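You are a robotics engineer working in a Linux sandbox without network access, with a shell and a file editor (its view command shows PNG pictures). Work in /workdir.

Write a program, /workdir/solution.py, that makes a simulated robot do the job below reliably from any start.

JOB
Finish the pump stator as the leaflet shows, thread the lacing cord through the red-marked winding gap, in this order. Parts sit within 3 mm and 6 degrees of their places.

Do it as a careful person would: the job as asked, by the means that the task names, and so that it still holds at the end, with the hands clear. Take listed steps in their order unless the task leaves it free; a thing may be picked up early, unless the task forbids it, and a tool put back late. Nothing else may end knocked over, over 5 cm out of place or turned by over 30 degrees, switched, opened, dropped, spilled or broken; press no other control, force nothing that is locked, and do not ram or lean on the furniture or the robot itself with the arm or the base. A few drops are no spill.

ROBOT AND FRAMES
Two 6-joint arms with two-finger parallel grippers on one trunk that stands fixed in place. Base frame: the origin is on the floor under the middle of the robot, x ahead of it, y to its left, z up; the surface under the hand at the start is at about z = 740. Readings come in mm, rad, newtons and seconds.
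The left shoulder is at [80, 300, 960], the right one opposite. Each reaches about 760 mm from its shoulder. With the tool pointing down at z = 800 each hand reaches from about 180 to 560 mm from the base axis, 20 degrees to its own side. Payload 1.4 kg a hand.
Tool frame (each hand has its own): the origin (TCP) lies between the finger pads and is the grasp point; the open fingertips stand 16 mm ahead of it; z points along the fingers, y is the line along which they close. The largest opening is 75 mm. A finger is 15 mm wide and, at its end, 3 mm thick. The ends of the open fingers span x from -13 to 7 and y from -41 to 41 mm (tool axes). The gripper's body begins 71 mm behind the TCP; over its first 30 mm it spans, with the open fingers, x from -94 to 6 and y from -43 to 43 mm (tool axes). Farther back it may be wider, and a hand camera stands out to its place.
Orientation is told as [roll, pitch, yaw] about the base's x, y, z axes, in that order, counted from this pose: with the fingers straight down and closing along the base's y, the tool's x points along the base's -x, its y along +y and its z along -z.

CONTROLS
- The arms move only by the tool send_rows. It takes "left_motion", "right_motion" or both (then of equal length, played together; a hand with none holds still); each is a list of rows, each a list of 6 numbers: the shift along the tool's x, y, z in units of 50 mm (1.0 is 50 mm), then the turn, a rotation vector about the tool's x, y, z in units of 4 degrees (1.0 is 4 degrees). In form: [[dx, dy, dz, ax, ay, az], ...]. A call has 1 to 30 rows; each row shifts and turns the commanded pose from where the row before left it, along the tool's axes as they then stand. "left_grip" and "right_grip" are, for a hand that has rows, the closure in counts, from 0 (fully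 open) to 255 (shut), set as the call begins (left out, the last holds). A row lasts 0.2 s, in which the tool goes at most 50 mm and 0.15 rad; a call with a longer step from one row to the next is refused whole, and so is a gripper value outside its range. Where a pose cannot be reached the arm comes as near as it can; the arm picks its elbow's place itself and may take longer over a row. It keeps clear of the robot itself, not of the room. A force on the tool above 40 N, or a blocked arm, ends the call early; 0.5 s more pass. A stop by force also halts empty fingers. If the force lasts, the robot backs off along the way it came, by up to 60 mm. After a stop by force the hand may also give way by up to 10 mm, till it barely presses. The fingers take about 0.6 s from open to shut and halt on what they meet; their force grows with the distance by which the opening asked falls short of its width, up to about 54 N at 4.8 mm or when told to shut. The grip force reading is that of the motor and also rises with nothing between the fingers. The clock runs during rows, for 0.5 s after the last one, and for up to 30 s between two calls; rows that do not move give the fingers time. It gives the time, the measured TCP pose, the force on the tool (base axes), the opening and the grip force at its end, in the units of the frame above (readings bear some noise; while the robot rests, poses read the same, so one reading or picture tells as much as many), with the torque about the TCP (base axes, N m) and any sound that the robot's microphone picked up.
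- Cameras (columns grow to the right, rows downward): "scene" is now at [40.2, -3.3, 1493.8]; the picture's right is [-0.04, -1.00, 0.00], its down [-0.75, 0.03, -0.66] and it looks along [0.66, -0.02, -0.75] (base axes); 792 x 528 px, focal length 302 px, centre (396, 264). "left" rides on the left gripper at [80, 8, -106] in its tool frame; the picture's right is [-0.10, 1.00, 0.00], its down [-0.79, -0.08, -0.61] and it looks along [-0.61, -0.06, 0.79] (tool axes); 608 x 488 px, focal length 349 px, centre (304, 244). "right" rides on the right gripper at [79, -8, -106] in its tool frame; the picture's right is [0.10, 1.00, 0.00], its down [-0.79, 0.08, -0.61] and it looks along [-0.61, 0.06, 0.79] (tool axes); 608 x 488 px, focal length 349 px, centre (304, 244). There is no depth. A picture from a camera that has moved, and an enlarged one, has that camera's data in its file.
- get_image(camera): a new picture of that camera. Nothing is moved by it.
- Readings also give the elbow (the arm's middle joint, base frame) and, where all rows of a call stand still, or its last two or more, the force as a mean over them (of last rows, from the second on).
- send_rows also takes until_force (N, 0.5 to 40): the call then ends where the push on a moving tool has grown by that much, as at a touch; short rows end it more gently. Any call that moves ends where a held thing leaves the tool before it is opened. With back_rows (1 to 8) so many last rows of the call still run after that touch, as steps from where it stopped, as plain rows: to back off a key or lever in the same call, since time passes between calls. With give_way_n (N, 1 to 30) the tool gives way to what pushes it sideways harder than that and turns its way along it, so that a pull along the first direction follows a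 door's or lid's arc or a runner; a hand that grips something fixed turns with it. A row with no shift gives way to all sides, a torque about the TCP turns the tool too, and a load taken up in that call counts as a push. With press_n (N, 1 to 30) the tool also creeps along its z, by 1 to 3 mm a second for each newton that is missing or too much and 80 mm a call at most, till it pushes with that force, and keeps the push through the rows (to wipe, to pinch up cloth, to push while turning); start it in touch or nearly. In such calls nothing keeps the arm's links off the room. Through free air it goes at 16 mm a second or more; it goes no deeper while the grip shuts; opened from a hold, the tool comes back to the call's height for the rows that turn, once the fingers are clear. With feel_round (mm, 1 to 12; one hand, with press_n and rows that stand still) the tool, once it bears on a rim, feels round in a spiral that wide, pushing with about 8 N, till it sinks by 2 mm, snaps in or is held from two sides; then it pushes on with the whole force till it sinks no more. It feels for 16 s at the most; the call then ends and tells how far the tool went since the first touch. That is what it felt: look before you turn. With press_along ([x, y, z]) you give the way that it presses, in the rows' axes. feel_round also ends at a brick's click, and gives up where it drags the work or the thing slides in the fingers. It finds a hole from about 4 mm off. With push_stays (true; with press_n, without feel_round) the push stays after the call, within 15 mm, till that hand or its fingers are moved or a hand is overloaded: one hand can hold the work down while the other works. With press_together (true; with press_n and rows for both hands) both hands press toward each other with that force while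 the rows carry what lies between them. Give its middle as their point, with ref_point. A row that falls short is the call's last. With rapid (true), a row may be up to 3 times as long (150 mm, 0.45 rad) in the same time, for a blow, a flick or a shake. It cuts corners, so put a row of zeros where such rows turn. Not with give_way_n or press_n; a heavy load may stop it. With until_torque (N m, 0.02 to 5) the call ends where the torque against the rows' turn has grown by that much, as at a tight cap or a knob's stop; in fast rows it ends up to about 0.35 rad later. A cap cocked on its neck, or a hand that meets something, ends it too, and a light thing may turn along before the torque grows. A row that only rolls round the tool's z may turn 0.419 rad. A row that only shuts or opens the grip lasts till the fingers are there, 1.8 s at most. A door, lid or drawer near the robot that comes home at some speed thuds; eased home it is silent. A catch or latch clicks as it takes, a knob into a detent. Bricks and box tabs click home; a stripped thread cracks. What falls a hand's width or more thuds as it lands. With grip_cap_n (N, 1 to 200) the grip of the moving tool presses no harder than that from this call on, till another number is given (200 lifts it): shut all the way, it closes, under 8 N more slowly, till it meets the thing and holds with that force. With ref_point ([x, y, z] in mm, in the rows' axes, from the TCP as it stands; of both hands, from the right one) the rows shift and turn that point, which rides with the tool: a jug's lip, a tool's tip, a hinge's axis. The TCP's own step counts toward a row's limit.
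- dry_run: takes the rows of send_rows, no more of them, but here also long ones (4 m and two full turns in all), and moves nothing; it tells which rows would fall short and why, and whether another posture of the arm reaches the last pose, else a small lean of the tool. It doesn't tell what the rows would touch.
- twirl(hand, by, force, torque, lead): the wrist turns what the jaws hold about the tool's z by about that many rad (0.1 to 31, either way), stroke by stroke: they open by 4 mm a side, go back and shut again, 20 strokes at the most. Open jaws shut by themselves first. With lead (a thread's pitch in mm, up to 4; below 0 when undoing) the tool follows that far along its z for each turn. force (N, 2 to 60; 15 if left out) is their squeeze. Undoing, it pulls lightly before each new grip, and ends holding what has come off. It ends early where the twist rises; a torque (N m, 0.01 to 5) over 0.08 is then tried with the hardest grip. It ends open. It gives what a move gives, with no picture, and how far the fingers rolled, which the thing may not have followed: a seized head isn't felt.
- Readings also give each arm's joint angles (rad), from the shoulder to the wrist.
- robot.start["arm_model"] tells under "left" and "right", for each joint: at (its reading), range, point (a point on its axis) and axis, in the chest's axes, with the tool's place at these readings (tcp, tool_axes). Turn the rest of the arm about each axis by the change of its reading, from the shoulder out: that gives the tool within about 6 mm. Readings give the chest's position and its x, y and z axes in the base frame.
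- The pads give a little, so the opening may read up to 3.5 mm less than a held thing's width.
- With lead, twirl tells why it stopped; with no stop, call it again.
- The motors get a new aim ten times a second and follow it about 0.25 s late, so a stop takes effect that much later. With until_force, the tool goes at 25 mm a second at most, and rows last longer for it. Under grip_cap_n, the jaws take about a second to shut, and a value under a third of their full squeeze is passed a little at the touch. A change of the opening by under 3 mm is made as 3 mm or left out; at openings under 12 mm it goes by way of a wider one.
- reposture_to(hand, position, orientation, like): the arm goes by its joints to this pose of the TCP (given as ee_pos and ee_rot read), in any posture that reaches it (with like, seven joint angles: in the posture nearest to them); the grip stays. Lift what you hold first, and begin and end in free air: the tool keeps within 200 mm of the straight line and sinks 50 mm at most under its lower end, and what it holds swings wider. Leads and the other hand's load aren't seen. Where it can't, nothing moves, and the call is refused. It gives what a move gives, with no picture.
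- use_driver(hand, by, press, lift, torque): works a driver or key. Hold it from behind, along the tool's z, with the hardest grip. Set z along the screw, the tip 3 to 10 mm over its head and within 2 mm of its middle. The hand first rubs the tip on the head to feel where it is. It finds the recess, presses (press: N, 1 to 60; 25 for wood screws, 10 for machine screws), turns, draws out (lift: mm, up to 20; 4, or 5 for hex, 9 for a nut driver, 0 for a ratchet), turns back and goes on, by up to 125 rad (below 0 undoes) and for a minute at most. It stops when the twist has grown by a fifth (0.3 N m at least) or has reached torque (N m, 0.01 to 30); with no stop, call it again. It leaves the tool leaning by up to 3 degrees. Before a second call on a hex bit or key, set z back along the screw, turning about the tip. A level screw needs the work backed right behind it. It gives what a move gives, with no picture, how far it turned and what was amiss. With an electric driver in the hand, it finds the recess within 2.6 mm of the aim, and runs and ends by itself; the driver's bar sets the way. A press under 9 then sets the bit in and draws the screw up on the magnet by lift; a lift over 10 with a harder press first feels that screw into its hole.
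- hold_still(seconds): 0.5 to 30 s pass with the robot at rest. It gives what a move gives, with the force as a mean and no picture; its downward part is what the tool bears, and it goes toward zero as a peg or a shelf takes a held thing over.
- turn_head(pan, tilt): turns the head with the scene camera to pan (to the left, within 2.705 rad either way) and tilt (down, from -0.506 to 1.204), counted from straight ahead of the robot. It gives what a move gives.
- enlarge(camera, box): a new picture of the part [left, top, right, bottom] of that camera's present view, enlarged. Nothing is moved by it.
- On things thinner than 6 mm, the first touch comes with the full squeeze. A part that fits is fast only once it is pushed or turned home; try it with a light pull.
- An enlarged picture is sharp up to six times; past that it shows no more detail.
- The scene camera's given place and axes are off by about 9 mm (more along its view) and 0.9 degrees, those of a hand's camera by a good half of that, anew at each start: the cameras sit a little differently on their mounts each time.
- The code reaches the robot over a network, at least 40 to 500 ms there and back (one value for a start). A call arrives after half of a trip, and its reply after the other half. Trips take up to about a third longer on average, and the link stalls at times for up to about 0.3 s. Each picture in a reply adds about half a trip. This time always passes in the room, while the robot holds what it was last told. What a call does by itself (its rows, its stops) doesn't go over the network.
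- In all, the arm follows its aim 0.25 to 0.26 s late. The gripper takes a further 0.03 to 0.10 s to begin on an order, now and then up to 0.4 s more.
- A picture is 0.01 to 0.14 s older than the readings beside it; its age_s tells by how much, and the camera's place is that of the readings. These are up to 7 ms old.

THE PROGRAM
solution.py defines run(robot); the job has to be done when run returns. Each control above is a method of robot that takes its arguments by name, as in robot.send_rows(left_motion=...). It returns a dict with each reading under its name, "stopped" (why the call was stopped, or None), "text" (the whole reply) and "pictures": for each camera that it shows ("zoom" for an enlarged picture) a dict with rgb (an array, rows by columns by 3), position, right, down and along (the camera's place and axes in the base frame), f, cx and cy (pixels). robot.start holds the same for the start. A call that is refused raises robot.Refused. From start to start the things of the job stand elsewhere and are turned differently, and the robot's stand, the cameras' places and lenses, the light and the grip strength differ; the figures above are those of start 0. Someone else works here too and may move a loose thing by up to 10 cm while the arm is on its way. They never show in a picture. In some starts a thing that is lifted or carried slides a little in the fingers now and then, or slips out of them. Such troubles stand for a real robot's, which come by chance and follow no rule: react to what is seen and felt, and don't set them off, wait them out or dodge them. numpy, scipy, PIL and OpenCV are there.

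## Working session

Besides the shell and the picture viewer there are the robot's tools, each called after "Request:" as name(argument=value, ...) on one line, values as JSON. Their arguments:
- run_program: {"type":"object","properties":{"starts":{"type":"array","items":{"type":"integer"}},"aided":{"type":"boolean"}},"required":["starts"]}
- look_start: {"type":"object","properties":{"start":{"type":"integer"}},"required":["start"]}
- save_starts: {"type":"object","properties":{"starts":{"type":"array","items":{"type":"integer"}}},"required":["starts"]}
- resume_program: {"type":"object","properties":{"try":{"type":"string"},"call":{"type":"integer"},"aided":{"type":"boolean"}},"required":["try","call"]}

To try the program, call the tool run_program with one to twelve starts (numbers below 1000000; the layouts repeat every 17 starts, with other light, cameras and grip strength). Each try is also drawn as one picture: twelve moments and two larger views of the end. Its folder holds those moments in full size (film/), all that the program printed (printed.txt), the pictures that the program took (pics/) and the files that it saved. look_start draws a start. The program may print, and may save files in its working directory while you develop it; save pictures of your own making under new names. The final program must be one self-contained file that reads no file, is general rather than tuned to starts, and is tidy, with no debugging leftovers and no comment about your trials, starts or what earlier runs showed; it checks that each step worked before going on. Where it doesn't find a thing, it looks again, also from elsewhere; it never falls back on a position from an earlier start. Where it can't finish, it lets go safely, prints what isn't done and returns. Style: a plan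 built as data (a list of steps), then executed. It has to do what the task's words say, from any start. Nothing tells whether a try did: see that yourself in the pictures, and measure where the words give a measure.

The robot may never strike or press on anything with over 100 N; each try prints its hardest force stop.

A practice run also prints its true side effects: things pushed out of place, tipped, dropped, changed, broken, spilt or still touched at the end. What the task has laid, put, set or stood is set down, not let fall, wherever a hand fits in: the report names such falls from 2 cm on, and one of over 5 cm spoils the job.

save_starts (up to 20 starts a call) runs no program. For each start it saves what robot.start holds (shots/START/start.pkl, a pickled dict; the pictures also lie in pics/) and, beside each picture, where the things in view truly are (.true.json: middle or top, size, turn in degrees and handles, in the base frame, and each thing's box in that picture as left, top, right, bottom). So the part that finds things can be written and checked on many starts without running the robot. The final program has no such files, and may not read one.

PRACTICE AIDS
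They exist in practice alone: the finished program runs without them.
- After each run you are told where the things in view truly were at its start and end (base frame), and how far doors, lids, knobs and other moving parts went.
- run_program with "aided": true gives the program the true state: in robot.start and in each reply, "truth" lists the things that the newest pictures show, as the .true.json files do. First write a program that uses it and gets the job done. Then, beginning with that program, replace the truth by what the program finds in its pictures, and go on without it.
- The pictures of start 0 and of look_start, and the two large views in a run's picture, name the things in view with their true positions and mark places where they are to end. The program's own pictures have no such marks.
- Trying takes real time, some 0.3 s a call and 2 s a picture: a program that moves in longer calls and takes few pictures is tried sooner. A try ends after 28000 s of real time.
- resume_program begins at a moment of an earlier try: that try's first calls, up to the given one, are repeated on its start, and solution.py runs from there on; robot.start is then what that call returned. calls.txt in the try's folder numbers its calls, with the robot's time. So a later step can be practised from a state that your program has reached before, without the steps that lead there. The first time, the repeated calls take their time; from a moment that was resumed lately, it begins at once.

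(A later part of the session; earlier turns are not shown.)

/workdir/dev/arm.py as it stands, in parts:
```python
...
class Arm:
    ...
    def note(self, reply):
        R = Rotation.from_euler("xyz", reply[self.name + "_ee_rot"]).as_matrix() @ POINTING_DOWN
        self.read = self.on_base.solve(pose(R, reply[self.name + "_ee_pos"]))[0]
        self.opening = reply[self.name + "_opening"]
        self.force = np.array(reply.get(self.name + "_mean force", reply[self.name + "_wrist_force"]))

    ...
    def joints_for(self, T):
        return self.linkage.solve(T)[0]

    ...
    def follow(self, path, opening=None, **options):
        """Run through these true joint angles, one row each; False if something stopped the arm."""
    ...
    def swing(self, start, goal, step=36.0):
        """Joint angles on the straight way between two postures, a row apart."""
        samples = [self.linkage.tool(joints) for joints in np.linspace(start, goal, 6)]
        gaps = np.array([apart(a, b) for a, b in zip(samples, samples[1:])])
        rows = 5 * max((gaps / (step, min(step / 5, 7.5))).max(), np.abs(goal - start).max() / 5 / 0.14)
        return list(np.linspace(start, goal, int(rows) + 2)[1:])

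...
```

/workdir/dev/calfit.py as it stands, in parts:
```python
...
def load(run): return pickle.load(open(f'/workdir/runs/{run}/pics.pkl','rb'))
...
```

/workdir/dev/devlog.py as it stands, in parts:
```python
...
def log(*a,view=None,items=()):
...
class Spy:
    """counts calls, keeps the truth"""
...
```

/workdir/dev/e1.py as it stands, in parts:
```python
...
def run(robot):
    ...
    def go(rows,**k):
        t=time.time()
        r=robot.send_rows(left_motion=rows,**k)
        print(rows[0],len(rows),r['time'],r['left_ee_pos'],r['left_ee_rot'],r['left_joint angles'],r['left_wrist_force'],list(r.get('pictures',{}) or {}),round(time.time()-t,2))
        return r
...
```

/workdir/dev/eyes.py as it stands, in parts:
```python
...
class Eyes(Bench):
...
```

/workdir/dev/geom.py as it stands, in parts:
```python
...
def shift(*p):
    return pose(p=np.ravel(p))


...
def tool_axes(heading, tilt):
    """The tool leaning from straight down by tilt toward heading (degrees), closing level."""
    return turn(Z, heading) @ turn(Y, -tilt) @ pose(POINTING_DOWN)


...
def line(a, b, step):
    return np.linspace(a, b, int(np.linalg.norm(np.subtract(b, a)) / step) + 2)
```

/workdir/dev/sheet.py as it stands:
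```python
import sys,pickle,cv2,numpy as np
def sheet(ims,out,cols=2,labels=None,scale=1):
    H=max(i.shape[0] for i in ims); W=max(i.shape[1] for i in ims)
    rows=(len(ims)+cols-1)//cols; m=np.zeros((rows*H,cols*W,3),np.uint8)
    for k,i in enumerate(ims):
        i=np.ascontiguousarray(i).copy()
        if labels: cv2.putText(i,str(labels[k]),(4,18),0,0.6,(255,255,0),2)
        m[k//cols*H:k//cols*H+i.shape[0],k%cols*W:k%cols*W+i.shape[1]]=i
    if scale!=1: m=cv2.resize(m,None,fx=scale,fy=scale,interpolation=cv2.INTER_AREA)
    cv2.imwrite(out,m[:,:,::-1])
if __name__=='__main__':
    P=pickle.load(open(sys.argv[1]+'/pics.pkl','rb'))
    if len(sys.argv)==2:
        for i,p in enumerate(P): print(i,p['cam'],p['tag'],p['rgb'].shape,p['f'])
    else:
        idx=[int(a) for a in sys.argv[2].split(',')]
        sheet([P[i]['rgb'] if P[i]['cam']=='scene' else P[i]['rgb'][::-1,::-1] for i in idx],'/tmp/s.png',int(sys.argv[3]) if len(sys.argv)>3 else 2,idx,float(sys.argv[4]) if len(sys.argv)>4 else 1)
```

```bash
cd /workdir/dev; cat arm.py bench.py eyes.py; cat ov.py; cat ../solution.py
```

```text
from body import *

# ---------------------------------------------------------------- moving an arm


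class Trouble(Exception):
    """A step did not work out."""


def cross_matrix(v):
    return np.cross(np.eye(3), v)


class Arm:
    """An arm's readings, the joint angles it was last told, and what is known of its errors."""

    WIDEST = 75.0
    PLAY = np.radians([0.1, 0.06, 0.06, 0.12, 0.18, 0.2])

    def __init__(self, robot, name):
        self.robot, self.name = robot, name
        first, shoulder = np.add(robot.start["arm_model"][name]["point"][:2], robot.start["chest position"])
        self.on_base = Linkage(shift(first[0], first[1], shoulder[2]))
        self.linkage = Linkage(self.on_base.root)
        self.gripper = Gripper(np.sign(first[1]))
        self.offsets = np.zeros(6)
        self.note(robot.start)
        self.told = self.read.copy()
        picture = robot.start["pictures"][name]
        self.mount = inv(self.tool) @ View(picture).told
        self.lens = picture["f"], np.array(picture["rgb"].shape[1::-1])
        self.held, self.in_hand = None, None

    def note(self, reply):
        R = Rotation.from_euler("xyz", reply[self.name + "_ee_rot"]).as_matrix() @ POINTING_DOWN
        self.read = self.on_base.solve(pose(R, reply[self.name + "_ee_pos"]))[0]
        self.opening = reply[self.name + "_opening"]
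        self.force = np.array(reply.get(self.name + "_mean force", reply[self.name + "_wrist_force"]))

    @property
    def joints(self):
        return self.read + self.offsets

    @property
    def tool(self):
        return self.linkage.tool(self.joints)

    @property
    def aim(self):
        """Where the tool would be if the joints did just as they were told."""
        return self.linkage.tool(self.told + self.offsets)

    @property
    def camera(self):
        return self.tool @ self.mount

    def joints_for(self, T):
        return self.linkage.solve(T)[0]

    def spare(self, T):
        return self.linkage.spare(T, self.offsets)

    def limbs(self, joints):
        frames = self.linkage.frames(joints)
        elbow, wrist, hand = (frames[k][:3, 3] for k in (2, 3, 4))
        return frames[-1], [(elbow, wrist, 38), (wrist, hand, 52)]

    def balls(self, joints, opening, carrying=True):
        """The tool's pose, and rows of centre and radius that cover forearm, hand and load."""
        T, limbs = self.limbs(joints)
        hand = self.gripper.balls(opening)
        rows = [np.c_[apply(T, hand[:, :3]), hand[:, 3]]]
        rows += [np.insert(line(a, b, 25), 3, radius, 1) for a, b, radius in limbs]
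        if self.held and carrying:
            rows.append(np.insert(apply(T @ self.in_hand, self.held.spots), 3, 0, 1))
        return T, np.vstack(rows)

    def distance(self, points, joints, opening):
        T, limbs = self.limbs(joints)
        found = np.min([rod_distance(points, *limb) for limb in limbs], 0)
        local = apply(inv(T), points)
        rough = np.linalg.norm(local - (0, 0, -70), axis=1) - 140
        near = rough < 30
        rough[near] = self.gripper.distance(local[near], opening)
        return np.minimum(found, rough)

    def follow(self, path, opening=None, **options):
        """Run through these true joint angles, one row each; False if something stopped the arm."""
        if opening is not None:
            options[self.name + "_grip"] = int(np.clip(round(255 * (1 - opening / self.WIDEST)), 0, 255))
        for first in range(0, len(path), 30):
            chunk = np.array(path[first:first + 30]) - self.offsets
            poses = [self.linkage.tool(joints) for joints in [self.told, *chunk]]
            steps = [inv(a) @ b for a, b in zip(poses, poses[1:])]
            rows = [[*(step[:3, 3] / 50), *(np.degrees(rotvec(step[:3, :3])) / 4)] for step in steps]
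            self.reply = self.robot.send_rows(**{self.name + "_motion": rows}, **options)
            self.note(self.reply)
            self.told = self.read.copy() if self.reply["stopped"] else chunk[-1]
            if self.reply["stopped"]:
                return False
        return True

    def swing(self, start, goal, step=36.0):
        """Joint angles on the straight way between two postures, a row apart."""
        samples = [self.linkage.tool(joints) for joints in np.linspace(start, goal, 6)]
        gaps = np.array([apart(a, b) for a, b in zip(samples, samples[1:])])
        rows = 5 * max((gaps / (step, min(step / 5, 7.5))).max(), np.abs(goal - start).max() / 5 / 0.14)
        return list(np.linspace(start, goal, int(rows) + 2)[1:])

    def straight(self, start, goal, step=12.0):
        """Joint angles on the straight way between two tool poses."""
        distance, angle = apart(start, goal)
        rows = int(max(distance / step, angle / min(step / 2, 7))) + 1
        twist = twist_to(start, goal)
        return [self.joints_for(nudged(start, twist * (k + 1) / rows)) for k in range(rows)]

    def glide(self, goal, step=12.0, **options):
        return self.follow(self.straight(self.aim, goal, step), **options)

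    def rest(self, rows=1, **options):
        return self.follow([self.told + self.offsets] * rows, **options)

    def sensitivity(self, point):
        """How a pose seen at this point shifts with each joint's offset and with the camera's mount."""
        frames = self.linkage.frames(self.joints)
        columns = []
        for T, axis in zip(frames, self.linkage.AXES):
            axis = T[:3, :3] @ axis
            columns.append(np.r_[np.cross(axis, point - T[:3, 3]), axis])
        R, lever = frames[-1][:3, :3], point - frames[-1][:3, 3]
        return np.hstack([np.array(columns).T, np.block([[R, -cross_matrix(lever) @ R], [np.zeros((3, 3)), R]])])


class Calibration:
    """A Kalman filter over the robot's place at the stator, its joint offsets and its camera mounts."""

    def __init__(self, arms):
        self.slices = {arm: slice(6 + 12 * k, 18 + 12 * k) for k, arm in enumerate(arms)}
        each = np.r_[np.radians([1.0, 1.0, 1.0, 2.5, 2.5, 2.5]), spread(6, 0.5)]
        self.P = np.diag(np.r_[12, 12, 3, np.radians([0.01, 0.01, 1.0]), each, each] ** 2)

    def move_base(self, T):
        for arm in self.slices:
            arm.linkage.root = T @ arm.linkage.root

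    def set_mount(self, arm, mount, covariance):
        arm.mount = mount
        block = slice(self.slices[arm].start + 6, self.slices[arm].stop)
        self.P[block, block] = covariance + np.diag(spread(0.3, 0.05) ** 2)

    def model(self, arm, point):
        H = np.zeros((6, len(self.P)))
        H[:, self.slices[arm]] = arm.sensitivity(point)
        H[:, :6] = np.eye(6)
        H[:3, 3:6] = -cross_matrix(point)
        play = H[:, self.slices[arm]][:, :6] * arm.PLAY
        return H, play @ play.T + np.diag(spread(0.5, 0.1) ** 2)

    def doubt(self, arm, point):
        """The covariance of where this arm's camera would see a pose that is fixed to the bench."""
        H, noise = self.model(arm, point)
        return H @ self.P @ H.T + noise

    def learn(self, arm, seen, covariance):
        """Take in a sighting of the stator, given in the camera's frame."""
        total = np.zeros(len(self.P))
        for _ in range(3):
            found = arm.camera @ seen
            H, noise = self.model(arm, found[:3, 3])
            gain = self.P @ H.T @ np.linalg.inv(H @ self.P @ H.T + noise + 4 * covariance)
            change = gain @ (twist_to(found, HERE) + H @ total) - total
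            total += change
            self.move_base(nudged(HERE, change[:6]))
            for each, block in self.slices.items():
                each.offsets = each.offsets + change[block][:6]
                each.mount = nudged(HERE, change[block][6:]) @ each.mount
        self.P = (np.eye(len(self.P)) - gain @ H) @ self.P
        joints = np.arange(6) + self.slices[arm].start
        self.P[joints, joints] += (0.3 * arm.PLAY) ** 2
from arm import *

# ---------------------------------------------------------------- the bench: what stands where, and ways round it


class Bench:
    """Everything is told in the stator's frame."""

    WALL = 125.0
    PARKED = np.radians([35, 5, 88, 87, 0, 0])

    def __init__(self, robot):
        self.robot = robot
        self.arms = [Arm(robot, "left"), Arm(robot, "right")]
        self.calibration = Calibration(self.arms)
        self.stator = Stator()
        self.parts, self.racks = [], []
        self.chance = np.random.default_rng(0)

    def other(self, arm):
        return self.arms[1 - self.arms.index(arm)]

    def parked(self, arm):
        return self.PARKED * (arm.gripper.side, 1, 1, 1, 1, 1)

    def standing(self, without=()):
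        return [part for part in self.parts if part not in without and all(arm.held is not part for arm in self.arms)]

    def gap(self, balls, without=()):
        """From these balls to the nearest thing on the bench, as far as that is under 30 mm."""
        points, radii = balls[:, :3], balls[:, 3]
        gap = min(30, (np.minimum(points[:, 2] - BENCH, self.WALL - points[:, 0]) - radii).min())
        things = [(self.stator.distance, HERE, np.zeros(3), (97, 97, 95))] if self.stator not in without else []
        things += [(part.distance, part.T, part.middle, part.half + 2) for part in self.standing(without)]
        things += [(None, HERE, *rack) for rack in self.racks]
        for measure, T, middle, half in things:
            near = (np.abs(points - apply(T, middle)) - np.abs(T[:3, :3]) @ half).max(1) < gap + radii
            if near.any():
                local = apply(inv(T), points[near])
                gap = min(gap, ((measure(local) if measure else box_distance(local, middle, half)) - radii[near]).min())
        return gap

    def clearance(self, arm, joints, opening=None, without=(), carrying=True):
        """The least gap between this arm, in this posture, and the things on the bench."""
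        opening = arm.opening if opening is None else opening
        T, balls = arm.balls(joints, opening, carrying)
        gap = self.gap(balls, without)
        spots = np.vstack([self.stator.spots] + [apply(part.T, part.spots) for part in self.standing(without)
                                                 if np.linalg.norm(part.centre - T[:3, 3]) < 200])
        return min(gap, arm.gripper.distance(apply(inv(T), spots), opening).min() - 1.5)

    def elbow_room(self, arm, joints, others=None, openings=None):
        """The least gap between the two arms."""
        other = self.other(arm)
        sides = list(zip((arm, other), (joints, other.joints if others is None else others),
                         openings or (arm.opening, other.opening)))
        gaps = []
        for first, second in (sides, sides[::-1]):
            balls = first[0].balls(*first[1:], carrying=openings is None)[1]
            gaps.append((second[0].distance(balls[:, :3], *second[1:]) - balls[:, 3]).min())
        return min(gaps)

    def free(self, arm, path, gap, room):
        return all(self.clearance(arm, joints) > gap and self.elbow_room(arm, joints) > room
                   for joints in path[len(path) // 2::-1] + path[len(path) // 2 + 1:])

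    def raised(self, arm, joints, lift, back):
        T = shift(Z * lift) @ arm.linkage.tool(joints) @ shift(-Z * back)
        return arm.joints_for(T) if arm.spare(T) > 0 else joints

    def route(self, arm, goal):
        """A short clear way by the joints from where the arm is told to be to the goal."""
        start = arm.told + arm.offsets
        gap = min(14, 0.7 * min(self.clearance(arm, start), self.clearance(arm, goal)) - 0.5)
        room = min(25, 0.7 * min(self.elbow_room(arm, start), self.elbow_room(arm, goal)) - 0.5)
        detours = ((0, 0), (50, 0), (25, 50), (110, 20), (70, 110), (190, 50), (0, 70), (150, 160))
        heads, tails = ([self.raised(arm, end, *detour) for detour in detours] for end in (start, goal))
        ways = [[start, head, tail, goal] for head in heads for tail in tails]
        ways += [[start, head, self.parked(arm), tail, goal] for head in heads for tail in tails]
        known = {}
        for way in sorted(ways, key=lambda way: np.abs(np.diff(way, axis=0) * (3, 3, 2, 1, 1, 0.5)).max(1).sum()):
            legs = [(a, b) for a, b in zip(way, way[1:]) if np.abs(a - b).max() > 1e-6]
            for a, b in legs:
                key = a.tobytes() + b.tobytes()
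                if key not in known:
                    known[key] = self.free(arm, arm.swing(a, b, 12), gap, room)
                if not known[key]:
                    break
            else:
                return [joints for a, b in legs for joints in arm.swing(a, b) + [b]][:-1]
        return None

    def travel(self, arm, goal, opening=None):
        """Take the arm to these joint angles, sending the other arm aside if it is in the way."""
        other = self.other(arm)
        path = self.route(arm, goal) if self.elbow_room(arm, goal) > 8 else None
        if path is None and np.abs(other.joints - self.parked(other)).max() > 0.1:
            self.travel(other, self.parked(other))
            path = self.route(arm, goal)
        if path is None:
            raise Trouble(f"no clear way for the {arm.name} arm")
        if not arm.follow(path or [goal], opening):
            raise Trouble(f"the {arm.name} arm was stopped: {arm.reply['stopped']}")
from bench import *

# ---------------------------------------------------------------- looking


def direction(azimuth, elevation):
    return (turn(Z, azimuth) @ turn(Y, -elevation))[:3, 0]


class Eyes(Bench):
    def photo(self, arm, point, span):
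        """A picture that covers span mm round the point, from an arm's camera or (None) the head's."""
        T, (f, size) = (arm.camera, arm.lens) if arm else (self.head, self.head_lens)
        local = apply(inv(T), point)
        half = size / 2 / np.clip(size[1] * local[2] / (span * f), 1, 6)
        middle = np.clip(size / 2 + f * local[:2] / max(local[2], 1), half, size - half)
        box = [float(value) for value in (*(middle - half), *(middle + half))]
        view = View(self.robot.enlarge(camera=arm.name if arm else "scene", box=box)["pictures"]["zoom"], T)
        view.arm = arm
        return view

    def screen(self, view, target):
        """Tell the view what may stand in front of the target."""
        view.screens = [self.solid_for(view.arm, view.T, target)]
        return view

    def solid_for(self, watcher, camera, target):
        def solid(points):
            inside = np.zeros(len(points), bool)
            if target is not self.stator:
                near = (np.abs(points) < 96).all(1)
                inside[near] = self.stator.solid(points[near])
            boxes = [(part.T, part.middle, part.half + 1.5) for part in self.parts if part is not target]
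            for T, middle, half in boxes + [(HERE, *rack) for rack in self.racks]:
                if np.linalg.norm(apply(T, middle) - points[0]) < 200:
                    inside |= (np.abs(apply(inv(T), points) - middle) < half).all(1)
            for arm in self.arms:
                if arm is watcher:
                    local = apply(arm.mount @ inv(camera), points)
                    near = (np.abs(local - (-40, 0, -35)) < (55, 65, 56)).all(1)
                    inside[near] |= arm.gripper.distance(local[near], arm.opening) < 0.8
                else:
                    inside |= arm.distance(points, arm.joints, arm.opening) < 2.5
            return inside
        return solid

    def sight_stator(self, view, tries=1):
        """Set a hand camera's picture right by the stator in it, and learn from that."""
        arm = view.arm
        doubt = self.calibration.doubt(arm, np.zeros(3))
        fit = locate(self.stator, [self.screen(view, self.stator)], HERE, 2 * doubt, tries)
        log("stator", arm.name, fit.share, fit.count, twist_to(HERE, fit.T), view=view, items=[(self.stator, fit.T)])
        if fit.share < 0.5 or fit.count < 60:
            return False
        self.calibration.learn(arm, inv(view.T) @ fit.T, fit.covariance)
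        view.T = inv(fit.T) @ view.T
        view.fit = fit
        return True

    def viewpoints(self, arm, point, azimuths, elevations, distances):
        """Random reachable postures whose camera has the point in its clear field."""
        for _ in range(1500):
            azimuth, elevation, distance, roll, u, v = (
                self.chance.uniform(*span)
                for span in (azimuths, elevations, distances, (-80, 80), (-0.4, 0.4), (-0.42, -0.3)))
            sight = -direction(azimuth, elevation)
            right = unit(np.cross(Z, sight))
            spot = unit(np.array([u, v, 1]))
            R = np.c_[right, np.cross(sight, right), sight] @ rot(Z * np.radians(roll)) @ rot(
                unit(np.cross(spot, Z)) * np.arccos(spot[2]))
            T = pose(R, point - sight * distance) @ inv(arm.mount)
            if arm.spare(T) > 12:
                yield arm.joints_for(T), point - sight * distance

    def find_mount(self, arm):
        """Find where the camera sits on its hand from the open fingers in its picture."""
        R = arm.mount[:3, :3]
        doubt = np.diag(spread(1, 0.5) ** 2)
        doubt[:3, :3] = R @ np.diag([5.0, 5.0, 9.0]) ** 2 @ R.T
        view = self.photo(arm, apply(arm.tool, (0, 0, -5)), 125)
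        view.T = arm.mount
        fit = locate(Fingers(arm.opening), [view], HERE, doubt, 24, 5)
        log("mount", arm.name, fit.share, twist_to(HERE, fit.T), view=view, items=[(Fingers(arm.opening), fit.T)])
        if fit.share > 0.75:
            self.calibration.set_mount(arm, inv(fit.T) @ arm.mount, fit.covariance)
        return fit.share > 0.75

    def find_stator(self):
        """Find the copper ring in the head's picture, then the whole stator in an enlarged one."""
        picture = self.robot.get_image(camera="scene")["pictures"]["scene"]
        view = View(picture)
        self.head, self.head_lens = view.told, (view.f, view.size)
        grid = np.stack(np.meshgrid(np.arange(300, 800, 4.0), np.arange(-450, 450, 4.0), 740 - BENCH + 25), -1)[:, :, 0]
        radius = 4 * np.hypot(*np.meshgrid(np.arange(-25, 26), np.arange(-25, 26)))
        ring, beside = np.abs(radius - 60) < 9, (radius < 35) | (np.abs(radius - 89) < 9)
        copper = sample(view.log, view.project(grid)[0]) @ np.float32(COPPER)
        score = cv2.filter2D(copper, -1, ring / ring.sum() - beside / beside.sum())
        peaks = np.argwhere(score == cv2.dilate(score, np.ones((25, 25), np.uint8)))
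        for peak in sorted(map(tuple, peaks), key=lambda peak: -score[peak])[:2]:
            view = self.photo(None, grid[peak], 240)
            for yaw in (0, 0, 7, -7, 15, -15):
                guess = shift(grid[peak] - Z * 25) @ turn(Z, yaw)
                fit = locate(self.stator, [view], guess, np.r_[9, 9, 9, np.radians([1, 1, 2])], 20)
                log("scene", fit.share, fit.count, fit.T[:3, 3], view=view, items=[(self.stator, fit.T)])
                if fit.share > 0.55:
                    self.head = inv(fit.T) @ view.told
                    middle = view.at_height(view.project(fit.T[:3, 3])[0], 740 - BENCH)
                    self.calibration.move_base(inv(shift(middle) @ turn(Z, np.degrees(rotvec(fit.T[:3, :3])[2]) / 2)))
                    return True
        return False

    def calibrate(self, arm, sightings=4):
        """Look at the stator from several unlike postures to learn the arm's errors."""
        options = [joints for joints, _ in self.viewpoints(arm, Z * 15, (-180, 180), (38, 65), (210, 300))
                   if arm.linkage.tool(joints)[2, 3] > 135][:60]
        visited, good = [], 0
        for _ in range(sightings + 4):
            usable = [joints for joints in options if self.clearance(arm, joints) > 25]
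            if visited:
                joints = max(usable, key=lambda joints: min(np.linalg.norm(joints - old) for old in visited))
            else:
                joints = min(usable, key=lambda joints: np.abs(joints[4:]).sum())
            visited.append(joints)
            self.travel(arm, joints, 0)
            good += self.sight_stator(self.photo(arm, Z * 15, 190 if good else 260), 30 if good < 3 else 10)
            if good == sightings:
                return
        raise Trouble(f"the {arm.name} camera could not find the stator")

    def search(self, kind, view, T, floor):
        """Fits of this kind of part, posed like T but anywhere in the picture; nothing shows under floor."""
        shape, fits = kind(T), []
        level = apply(T, shape.middle)[2]
        view.screens = [lambda points: points[:, 2] < floor]
        for column in np.linspace(0.1, 0.9, 5):
            middle = view.at_height(view.size * (column, 0.5), level)
            here = shift(middle - apply(T, shape.middle)) @ T
            edges = moved(here, shape.edges(apply(inv(here), view.T[:3, 3])))
            for score, way in scan(view, edges[edges[:, 2] > floor + 1], middle, 4):
                if score > 0.25 and abs(view.project(middle + way)[0][0] / view.size[0] - column) < 0.13:
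                    fit = refine(shape, [view], shift(way) @ here, np.r_[6, 6, 1.2, np.radians([1.5, 1.5, 5])], (5, 4, 3, 2))
                    fits.append((score * fit.share, fit))
        return fits

    def survey(self, wanted):
        """Find the parts that stand in their racks; wanted tells how many there are of each kind."""
        sightings = {kind: [] for kind in wanted}
        for point in [(-60, y, BENCH + 30) for y in (235, -230, -430)]:
            view = self.photo(None, point, 240)
            for kind in wanted:
                sightings[kind] += self.search(kind, view, shift(0, 0, BENCH + kind.FOOT), BENCH + kind.RACK)
        for kind, count in wanted.items():
            log(kind.NAME, [(round(m, 2), fit.T[:3, 3].round(1)) for m, fit in sorted(sightings[kind], key=lambda s: -s[0])][:10])
            found = []
            for merit, fit in sorted(sightings[kind], key=lambda sighting: -sighting[0]):
                place = fit.T[:3, 3]
                if np.hypot(*place[:2]) > 100 and all(np.hypot(*(place - part.T[:3, 3])[:2]) > 20 for part in self.parts + found):
                    found.append(kind(fit.T))
            if issubclass(kind, RedSleeve):
                others = [part.centre for part in self.parts if isinstance(part, Sleeve)]
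                found.sort(key=lambda part: np.linalg.norm(part.centre - np.mean(others, 0)) > 90)
            self.parts += found[:count]
        self.racks = [(np.r_[part.T[:2, 3], BENCH + part.RACK / 2], np.array([25, 28, part.RACK / 2])) for part in self.parts]
import sys,cv2
from sheet import sheet
run=sys.argv[1]; idx=[int(a) for a in sys.argv[2].split(',')]
sheet([cv2.imread(f'/workdir/runs/{run}/ov/{i:03d}.jpg')[:,:,::-1] for i in idx],'/tmp/s.png',int(sys.argv[3]) if len(sys.argv)>3 else 2,idx,float(sys.argv[4]) if len(sys.argv)>4 else 1)
import sys
sys.path.insert(0,'/workdir/dev')
from e6 import run
```

View /workdir/start0/pics/000_scene.png

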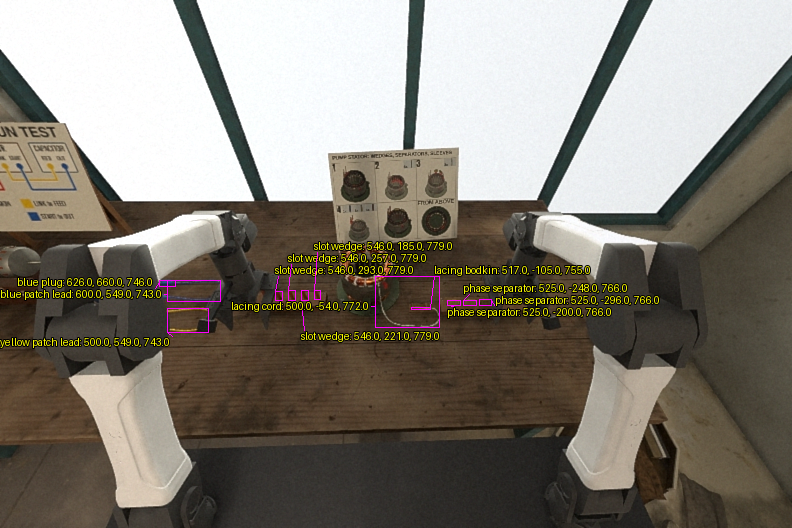

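```bash
cd /workdir; python3 dev/ov.py 009_start0 3,5,9,13,15,16 3 0.85; cat dev/sheet.py; cat dev/py; ls runs/009_start0 runs/009_start0/pics | head -30; tail -5 runs/009_start0/calls.txt
```

```text
import sys,pickle,cv2,numpy as np
def sheet(ims,out,cols=2,labels=None,scale=1):
    H=max(i.shape[0] for i in ims); W=max(i.shape[1] for i in ims)
    rows=(len(ims)+cols-1)//cols; m=np.zeros((rows*H,cols*W,3),np.uint8)
    for k,i in enumerate(ims):
        i=np.ascontiguousarray(i).copy()
        if labels: cv2.putText(i,str(labels[k]),(4,18),0,0.6,(255,255,0),2)
        m[k//cols*H:k//cols*H+i.shape[0],k%cols*W:k%cols*W+i.shape[1]]=i
    if scale!=1: m=cv2.resize(m,None,fx=scale,fy=scale,interpolation=cv2.INTER_AREA)
    cv2.imwrite(out,m[:,:,::-1])
if __name__=='__main__':
    P=pickle.load(open(sys.argv[1]+'/pics.pkl','rb'))
    if len(sys.argv)==2:
        for i,p in enumerate(P): print(i,p['cam'],p['tag'],p['rgb'].shape,p['f'])
    else:
        idx=[int(a) for a in sys.argv[2].split(',')]
        sheet([P[i]['rgb'] if P[i]['cam']=='scene' else P[i]['rgb'][::-1,::-1] for i in idx],'/tmp/s.png',int(sys.argv[3]) if len(sys.argv)>3 else 2,idx,float(sys.argv[4]) if len(sys.argv)>4 else 1)
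#!/bin/bash
OMP_NUM_THREADS=1 PYTHONPATH=/workdir/dev:$PYTHONPATH exec python3 "$@"
runs/009_start0:
calls.txt
film
film.png
log.txt
ov
pics
printed.txt
solution.py

runs/009_start0/pics:
000_left.json
000_left.png
000_right.json
000_right.png
000_scene.json
000_scene.png
001_zoom.json
001_zoom.png
003_zoom.json
003_zoom.png
006_scene.json
006_scene.png
007_zoom.json
007_zoom.png
008_zoom.json
008_zoom.png
009_zoom.json
009_zoom.png
010_zoom.json
95 178.8 s enlarge
96 181.5 s send_rows
97 181.7 s enlarge
98 184.4 s send_rows
99 184.5 s enlarge
```

View /tmp/s.png

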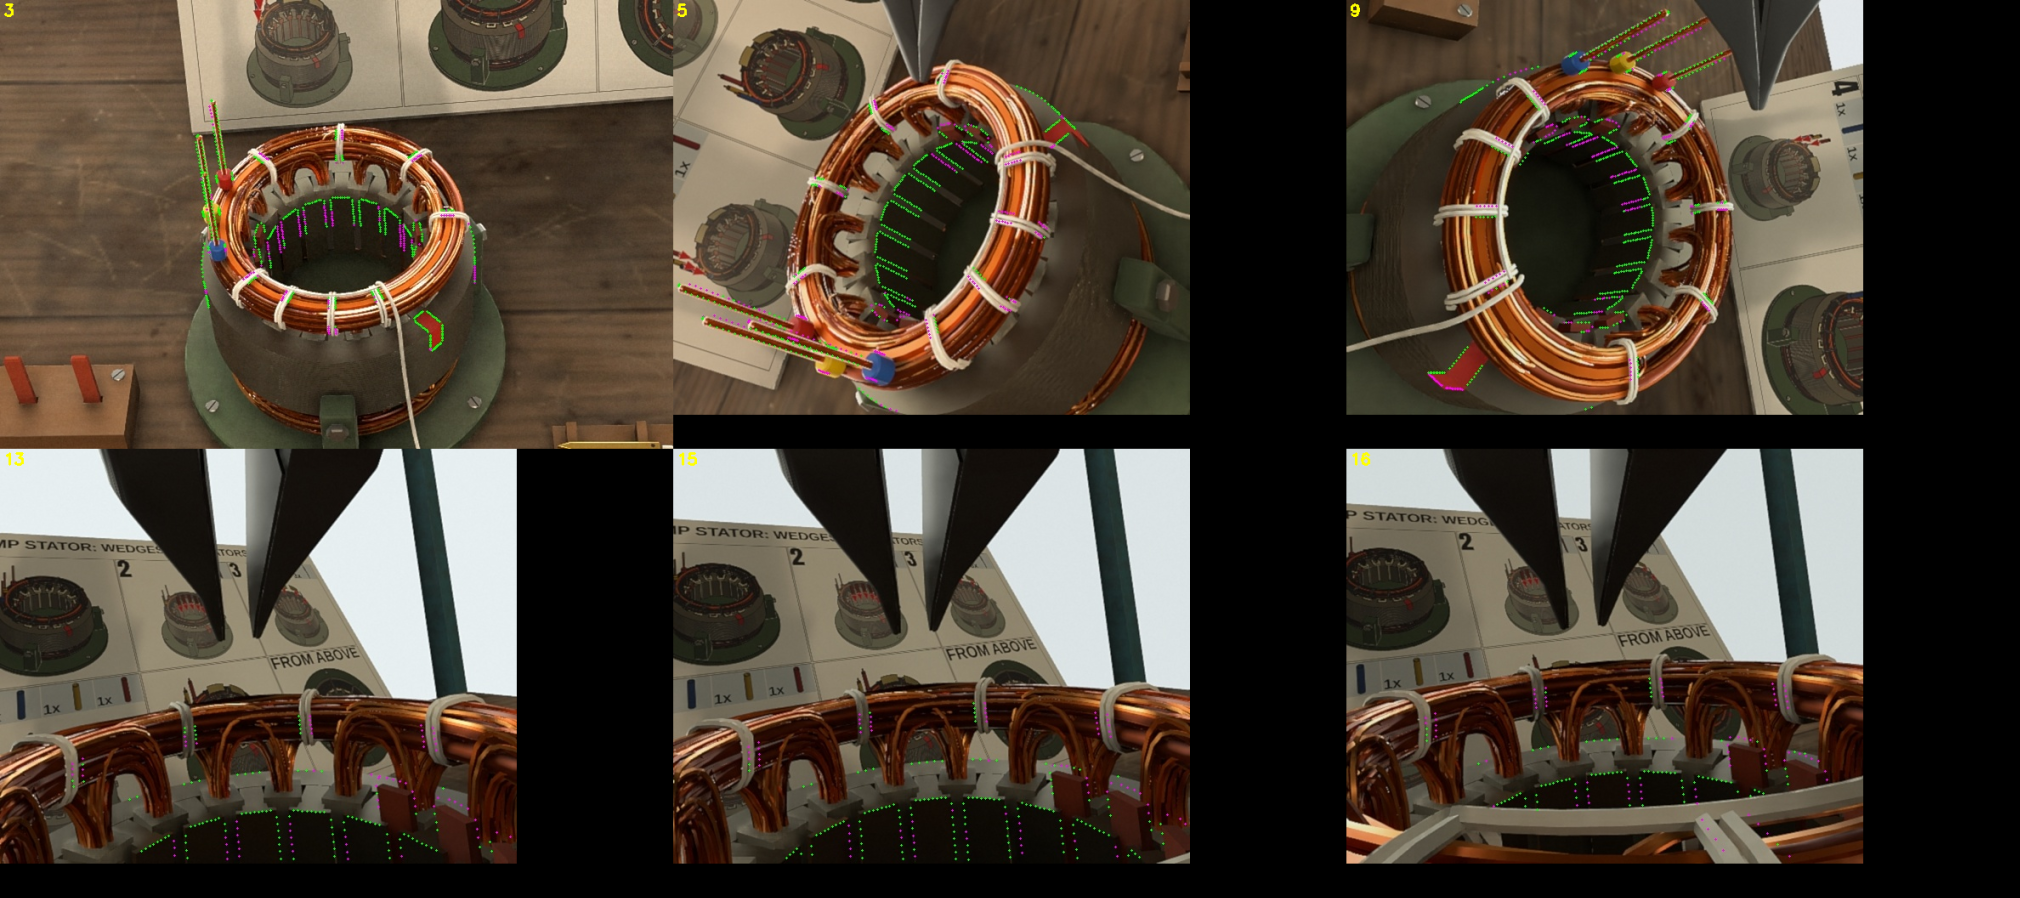

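```bash
cd /workdir
cat > dev/e7.py <<'E'
import devlog,pickle
from eyes import *
def run(robot):
    robot=devlog.Spy(robot); b=Eyes(robot); arm=b.arms[0]
    T=shift(590,30,960)@tool_axes(-34,55)
    arm.follow(arm.swing(arm.told,arm.joints_for(T)),9)
    log('lag',np.degrees(arm.read-arm.told).round(2).tolist())
    e=Rotation.from_matrix(T[:3,:3]@POINTING_DOWN).as_euler('xyz')
    t=arm.reply['time']
    r=robot.reposture_to(hand='left',position=T[:3,3].tolist(),orientation=e.tolist(),like=None) if 0 else robot.reposture_to(hand='left',position=T[:3,3].tolist(),orientation=e.tolist())
    arm.note(r); log('after reposture',r['time']-t,np.degrees(arm.read-arm.told).round(2).tolist(), r['text'])
    q0=arm.joints_for(T); out={}
    for j,step in enumerate([.05,.05,.08,.1,.1,.2]):
        rows=[]
        for k in list(range(0,15))+list(range(13,-15,-1))+list(range(-13,1)):
            q=q0.copy(); q[j]+=np.radians(step*k)
            arm.follow([q]); rows.append((step*k,np.degrees(arm.read-q0),arm.force.copy(),np.degrees(arm.reply['left_joint angles'])))
        out[j]=rows
    pickle.dump(out,open('steps.pkl','wb'))
E
cat > solution.py <<'E'
import sys
sys.path.insert(0,'/workdir/dev')
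from e7 import run
E
```

```text
(no output)
```

Request:
run_program(starts=[0,19])

```text
start 0: the program ran to its end; ended at 307 s after 344 calls; force stops 0; side effects: none; picture: runs/010_start0/film.png
truly, at the start (base frame, mm): slot wedge middle [546.0, 365.0, 779.0], turned -90.0 degrees; slot wedge middle [546.0, 329.0, 779.0], turned -90.0 degrees; slot wedge middle [546.0, 293.0, 779.0], turned -90.0 degrees; slot wedge middle [546.0, 257.0, 779.0], turned -90.0 degrees; slot wedge middle [546.0, 221.0, 779.0], turned -90.0 degrees; slot wedge middle [546.0, 185.0, 779.0], turned -90.0 degrees; phase separator middle [525.0, -200.0, 766.0], turned -90.0 degrees; phase separator middle [525.0, -248.0, 766.0], turned -90.0 degrees; phase separator middle [525.0, -296.0, 766.0], turned -90.0 degrees; blue lead sleeve middle [525.0, -345.0, 782.0], turned -90.0 degrees; lacing cord middle [500.0, -54.0, 772.0]; red-marked winding gap top [554.0, 4.0, 843.0], turned -45.0 degrees; lacing bodkin middle [517.0, -105.0, 755.0], turned -91.0 degrees; yellow patch lead middle [500.0, 549.0, 743.0]; blue patch lead middle [600.0, 549.0, 743.0]; blue plug middle [626.0, 660.0, 746.0], turned 0.0 degrees
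truly, at the end (base frame, mm): slot wedge middle [546.0, 365.0, 779.0], turned -90.0 degrees; slot wedge middle [546.0, 329.0, 779.0], turned -90.0 degrees; slot wedge middle [546.0, 293.0, 779.0], turned -90.0 degrees; slot wedge middle [546.0, 257.0, 779.0], turned -90.0 degrees; slot wedge middle [546.0, 221.0, 779.0], turned -90.0 degrees; slot wedge middle [546.0, 185.0, 779.0], turned -90.0 degrees; phase separator middle [525.0, -200.0, 766.0], turned -90.0 degrees; phase separator middle [525.0, -248.0, 766.0], turned -90.0 degrees; phase separator middle [525.0, -296.0, 766.0], turned -90.0 degrees; blue lead sleeve middle [525.0, -345.0, 782.0], turned -90.0 degrees; lacing cord middle [500.0, -54.0, 772.0]; red-marked winding gap top [554.0, 4.0, 843.0], turned -45.0 degrees; lacing bodkin middle [517.0, -105.0, 755.0], turned -91.0 degrees; pump stator leaflet middle [893.0, -47.0, 873.0], turned -84.0 degrees

start 19: the program ran to its end; ended at 409 s after 344 calls; force stops 0; side effects: none; picture: runs/010_start19/film.png
truly, at the start (base frame, mm): slot wedge middle [496.0, 315.0, 779.0], turned -90.0 degrees; slot wedge middle [496.0, 279.0, 779.0], turned -90.0 degrees; slot wedge middle [496.0, 243.0, 779.0], turned -90.0 degrees; slot wedge middle [496.0, 207.0, 779.0], turned -90.0 degrees; slot wedge middle [496.0, 171.0, 779.0], turned -90.0 degrees; slot wedge middle [496.0, 135.0, 779.0], turned -90.0 degrees; phase separator middle [475.0, -250.0, 766.0], turned -90.0 degrees; phase separator middle [475.0, -298.0, 766.0], turned -90.0 degrees; phase separator middle [475.0, -346.0, 766.0], turned -90.0 degrees; red lead sleeve middle [475.0, -432.0, 782.0], turned -90.0 degrees; yellow lead sleeve middle [475.0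, -469.0, 782.0], turned -90.0 degrees; lacing cord middle [453.0, -103.0, 772.0]; red-marked winding gap top [504.0, -46.0, 843.0], turned -45.0 degrees; lacing bodkin middle [481.0, -153.0, 755.0], turned -86.0 degrees; yellow patch lead middle [450.0, 499.0, 743.0]; blue patch lead middle [550.0, 499.0, 743.0]
truly, at the end (base frame, mm): slot wedge middle [496.0, 315.0, 779.0], turned -90.0 degrees; slot wedge middle [496.0, 279.0, 779.0], turned -90.0 degrees; slot wedge middle [496.0, 243.0, 779.0], turned -90.0 degrees; slot wedge middle [496.0, 207.0, 779.0], turned -90.0 degrees; slot wedge middle [496.0, 171.0, 779.0], turned -90.0 degrees; slot wedge middle [496.0, 135.0, 779.0], turned -90.0 degrees; phase separator middle [475.0, -250.0, 766.0], turned -90.0 degrees; phase separator middle [475.0, -298.0, 766.0], turned -90.0 degrees; phase separator middle [475.0, -346.0, 766.0], turned -90.0 degrees; red lead sleeve middle [475.0, -432.0, 782.0], turned -90.0 degrees; yellow lead sleeve middle [475.0, -469.0, 782.0], turned -90.0 degrees; lacing cord middle [453.0, -103.0, 772.0]; red-marked winding gap top [504.0, -46.0, 843.0], turned -45.0 degrees; lacing bodkin middle [481.0, -153.0, 755.0], turned -86.0 degrees; pump stator leaflet middle [843.0, -129.0, 873.0], turned -91.0 degrees
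```

```bash
cd /workdir; cat runs/010_start0/log.txt; cat runs/010_start19/log.txt | head -3; cat > /tmp/p.py <<'E'
import pickle,numpy as np,cv2
im=np.full((900,1800,3),255,np.uint8)
for r,run in enumerate(['010_start0','010_start19']):
    o=pickle.load(open(f'/workdir/runs/{run}/steps.pkl','rb'))
    for j in range(6):
        c=np.array([x[0] for x in o[j]]); q=np.array([x[1] for x in o[j]])
        s=140/c.max(); x0,y0=150+300*j,225+450*r
        cv2.line(im,(x0-140,y0+140),(x0+140,y0-140),(200,200,200)); cv2.putText(im,f'j{j} +-{c.max():.1f}',(x0-140,y0-200),0,.6,(0,0,0))
        P=np.c_[x0+c*s,y0-q[:,j]*s].astype(np.int32); cv2.polylines(im,[P],False,(255,0,0))
        for p in P: cv2.circle(im,tuple(map(int,p)),2,(0,0,255),-1)
        print(run,j,'others range',np.ptp(q,axis=0).round(2))
cv2.imwrite('/tmp/s.png',im)
E
python3 /tmp/p.py
```

```text
    0 c0 t0 wall clock 1798938665.77 
    2 c1 t3 lag [3.72, -0.73, 1.21, 6.44, -6.76, 1.69] 
    3 c2 t4 after reposture 0.80 [3.68, -0.65, 1.06, 6.48, -7.02, 1.66] time: 3.7
left_ee_pos: [591.8, 93.6, 940.3]
left_ee_rot: [0.126, -0.827, -0.55]
left_wrist_force: [-4.6, 11.6, 1.2]
left_torque: [-0.1, 0.03, -0.03]
left_opening: 9.4
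left_grip_force: 4.2
left_joint angles: [0.379, 0.618, 0.0, 1.358, 0.332, 1.571, -0.115]
left_elbow: [221.2, 236.2, 1174.9]
right_ee_pos: [399.0, -301.7, 883.1]
right_ee_rot: [-0.004, -0.004, -0.002]
right_wrist_force: [-1.1, -0.4, -0.7]
right_torque: [0.03, 0.01, -0.04]
right_opening: 74.9
right_grip_force: 0.0
right_joint angles: [-0.003, 0.475, 0.0, 1.623, 1.04, 1.574, -0.002]
right_elbow: [201.0, -301.1, 1195.2]
chest position: [-0.1, 0.1, 959.9]
chest axes: [[1.0, 0.0, 0.0001], [0.0, 1.0, -0.0003], [-0.0001, 0.0003, 1.0]]
head pan, tilt: [-0.037, 0.855] 
    0 c0 t0 wall clock 1798938666.75 
    3 c1 t3 lag [0.12, 0.23, -1.25, 1.36, -0.04, -0.17] 
    4 c2 t4 after reposture 1.20 [0.1, 0.07, -0.6, 0.64, -0.03, -0.2] time: 4.2
010_start0 0 others range [0.61 0.65 0.88 1.22 1.6  0.58]
010_start0 1 others range [0.11 0.35 0.64 0.76 0.38 0.18]
010_start0 2 others range [0.12 0.54 1.32 1.31 0.36 0.36]
010_start0 3 others range [0.14 0.35 0.99 2.04 0.44 0.33]
010_start0 4 others range [0.34 0.23 0.51 0.54 1.32 0.25]
010_start0 5 others range [0.35 0.26 0.42 0.63 0.75 4.22]
010_start19 0 others range [1.34 0.2  1.1  1.21 0.62 0.5 ]
010_start19 1 others range [0.3  0.75 1.26 1.04 0.35 0.12]
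010_start19 2 others range [0.27 0.3  1.84 0.97 0.31 0.14]
010_start19 3 others range [0.26 0.25 0.9  3.26 0.32 0.14]
010_start19 4 others range [0.38 0.21 0.88 0.9  2.76 0.3 ]
010_start19 5 others range [0.3  0.24 0.61 0.82 0.75 5.43]
```

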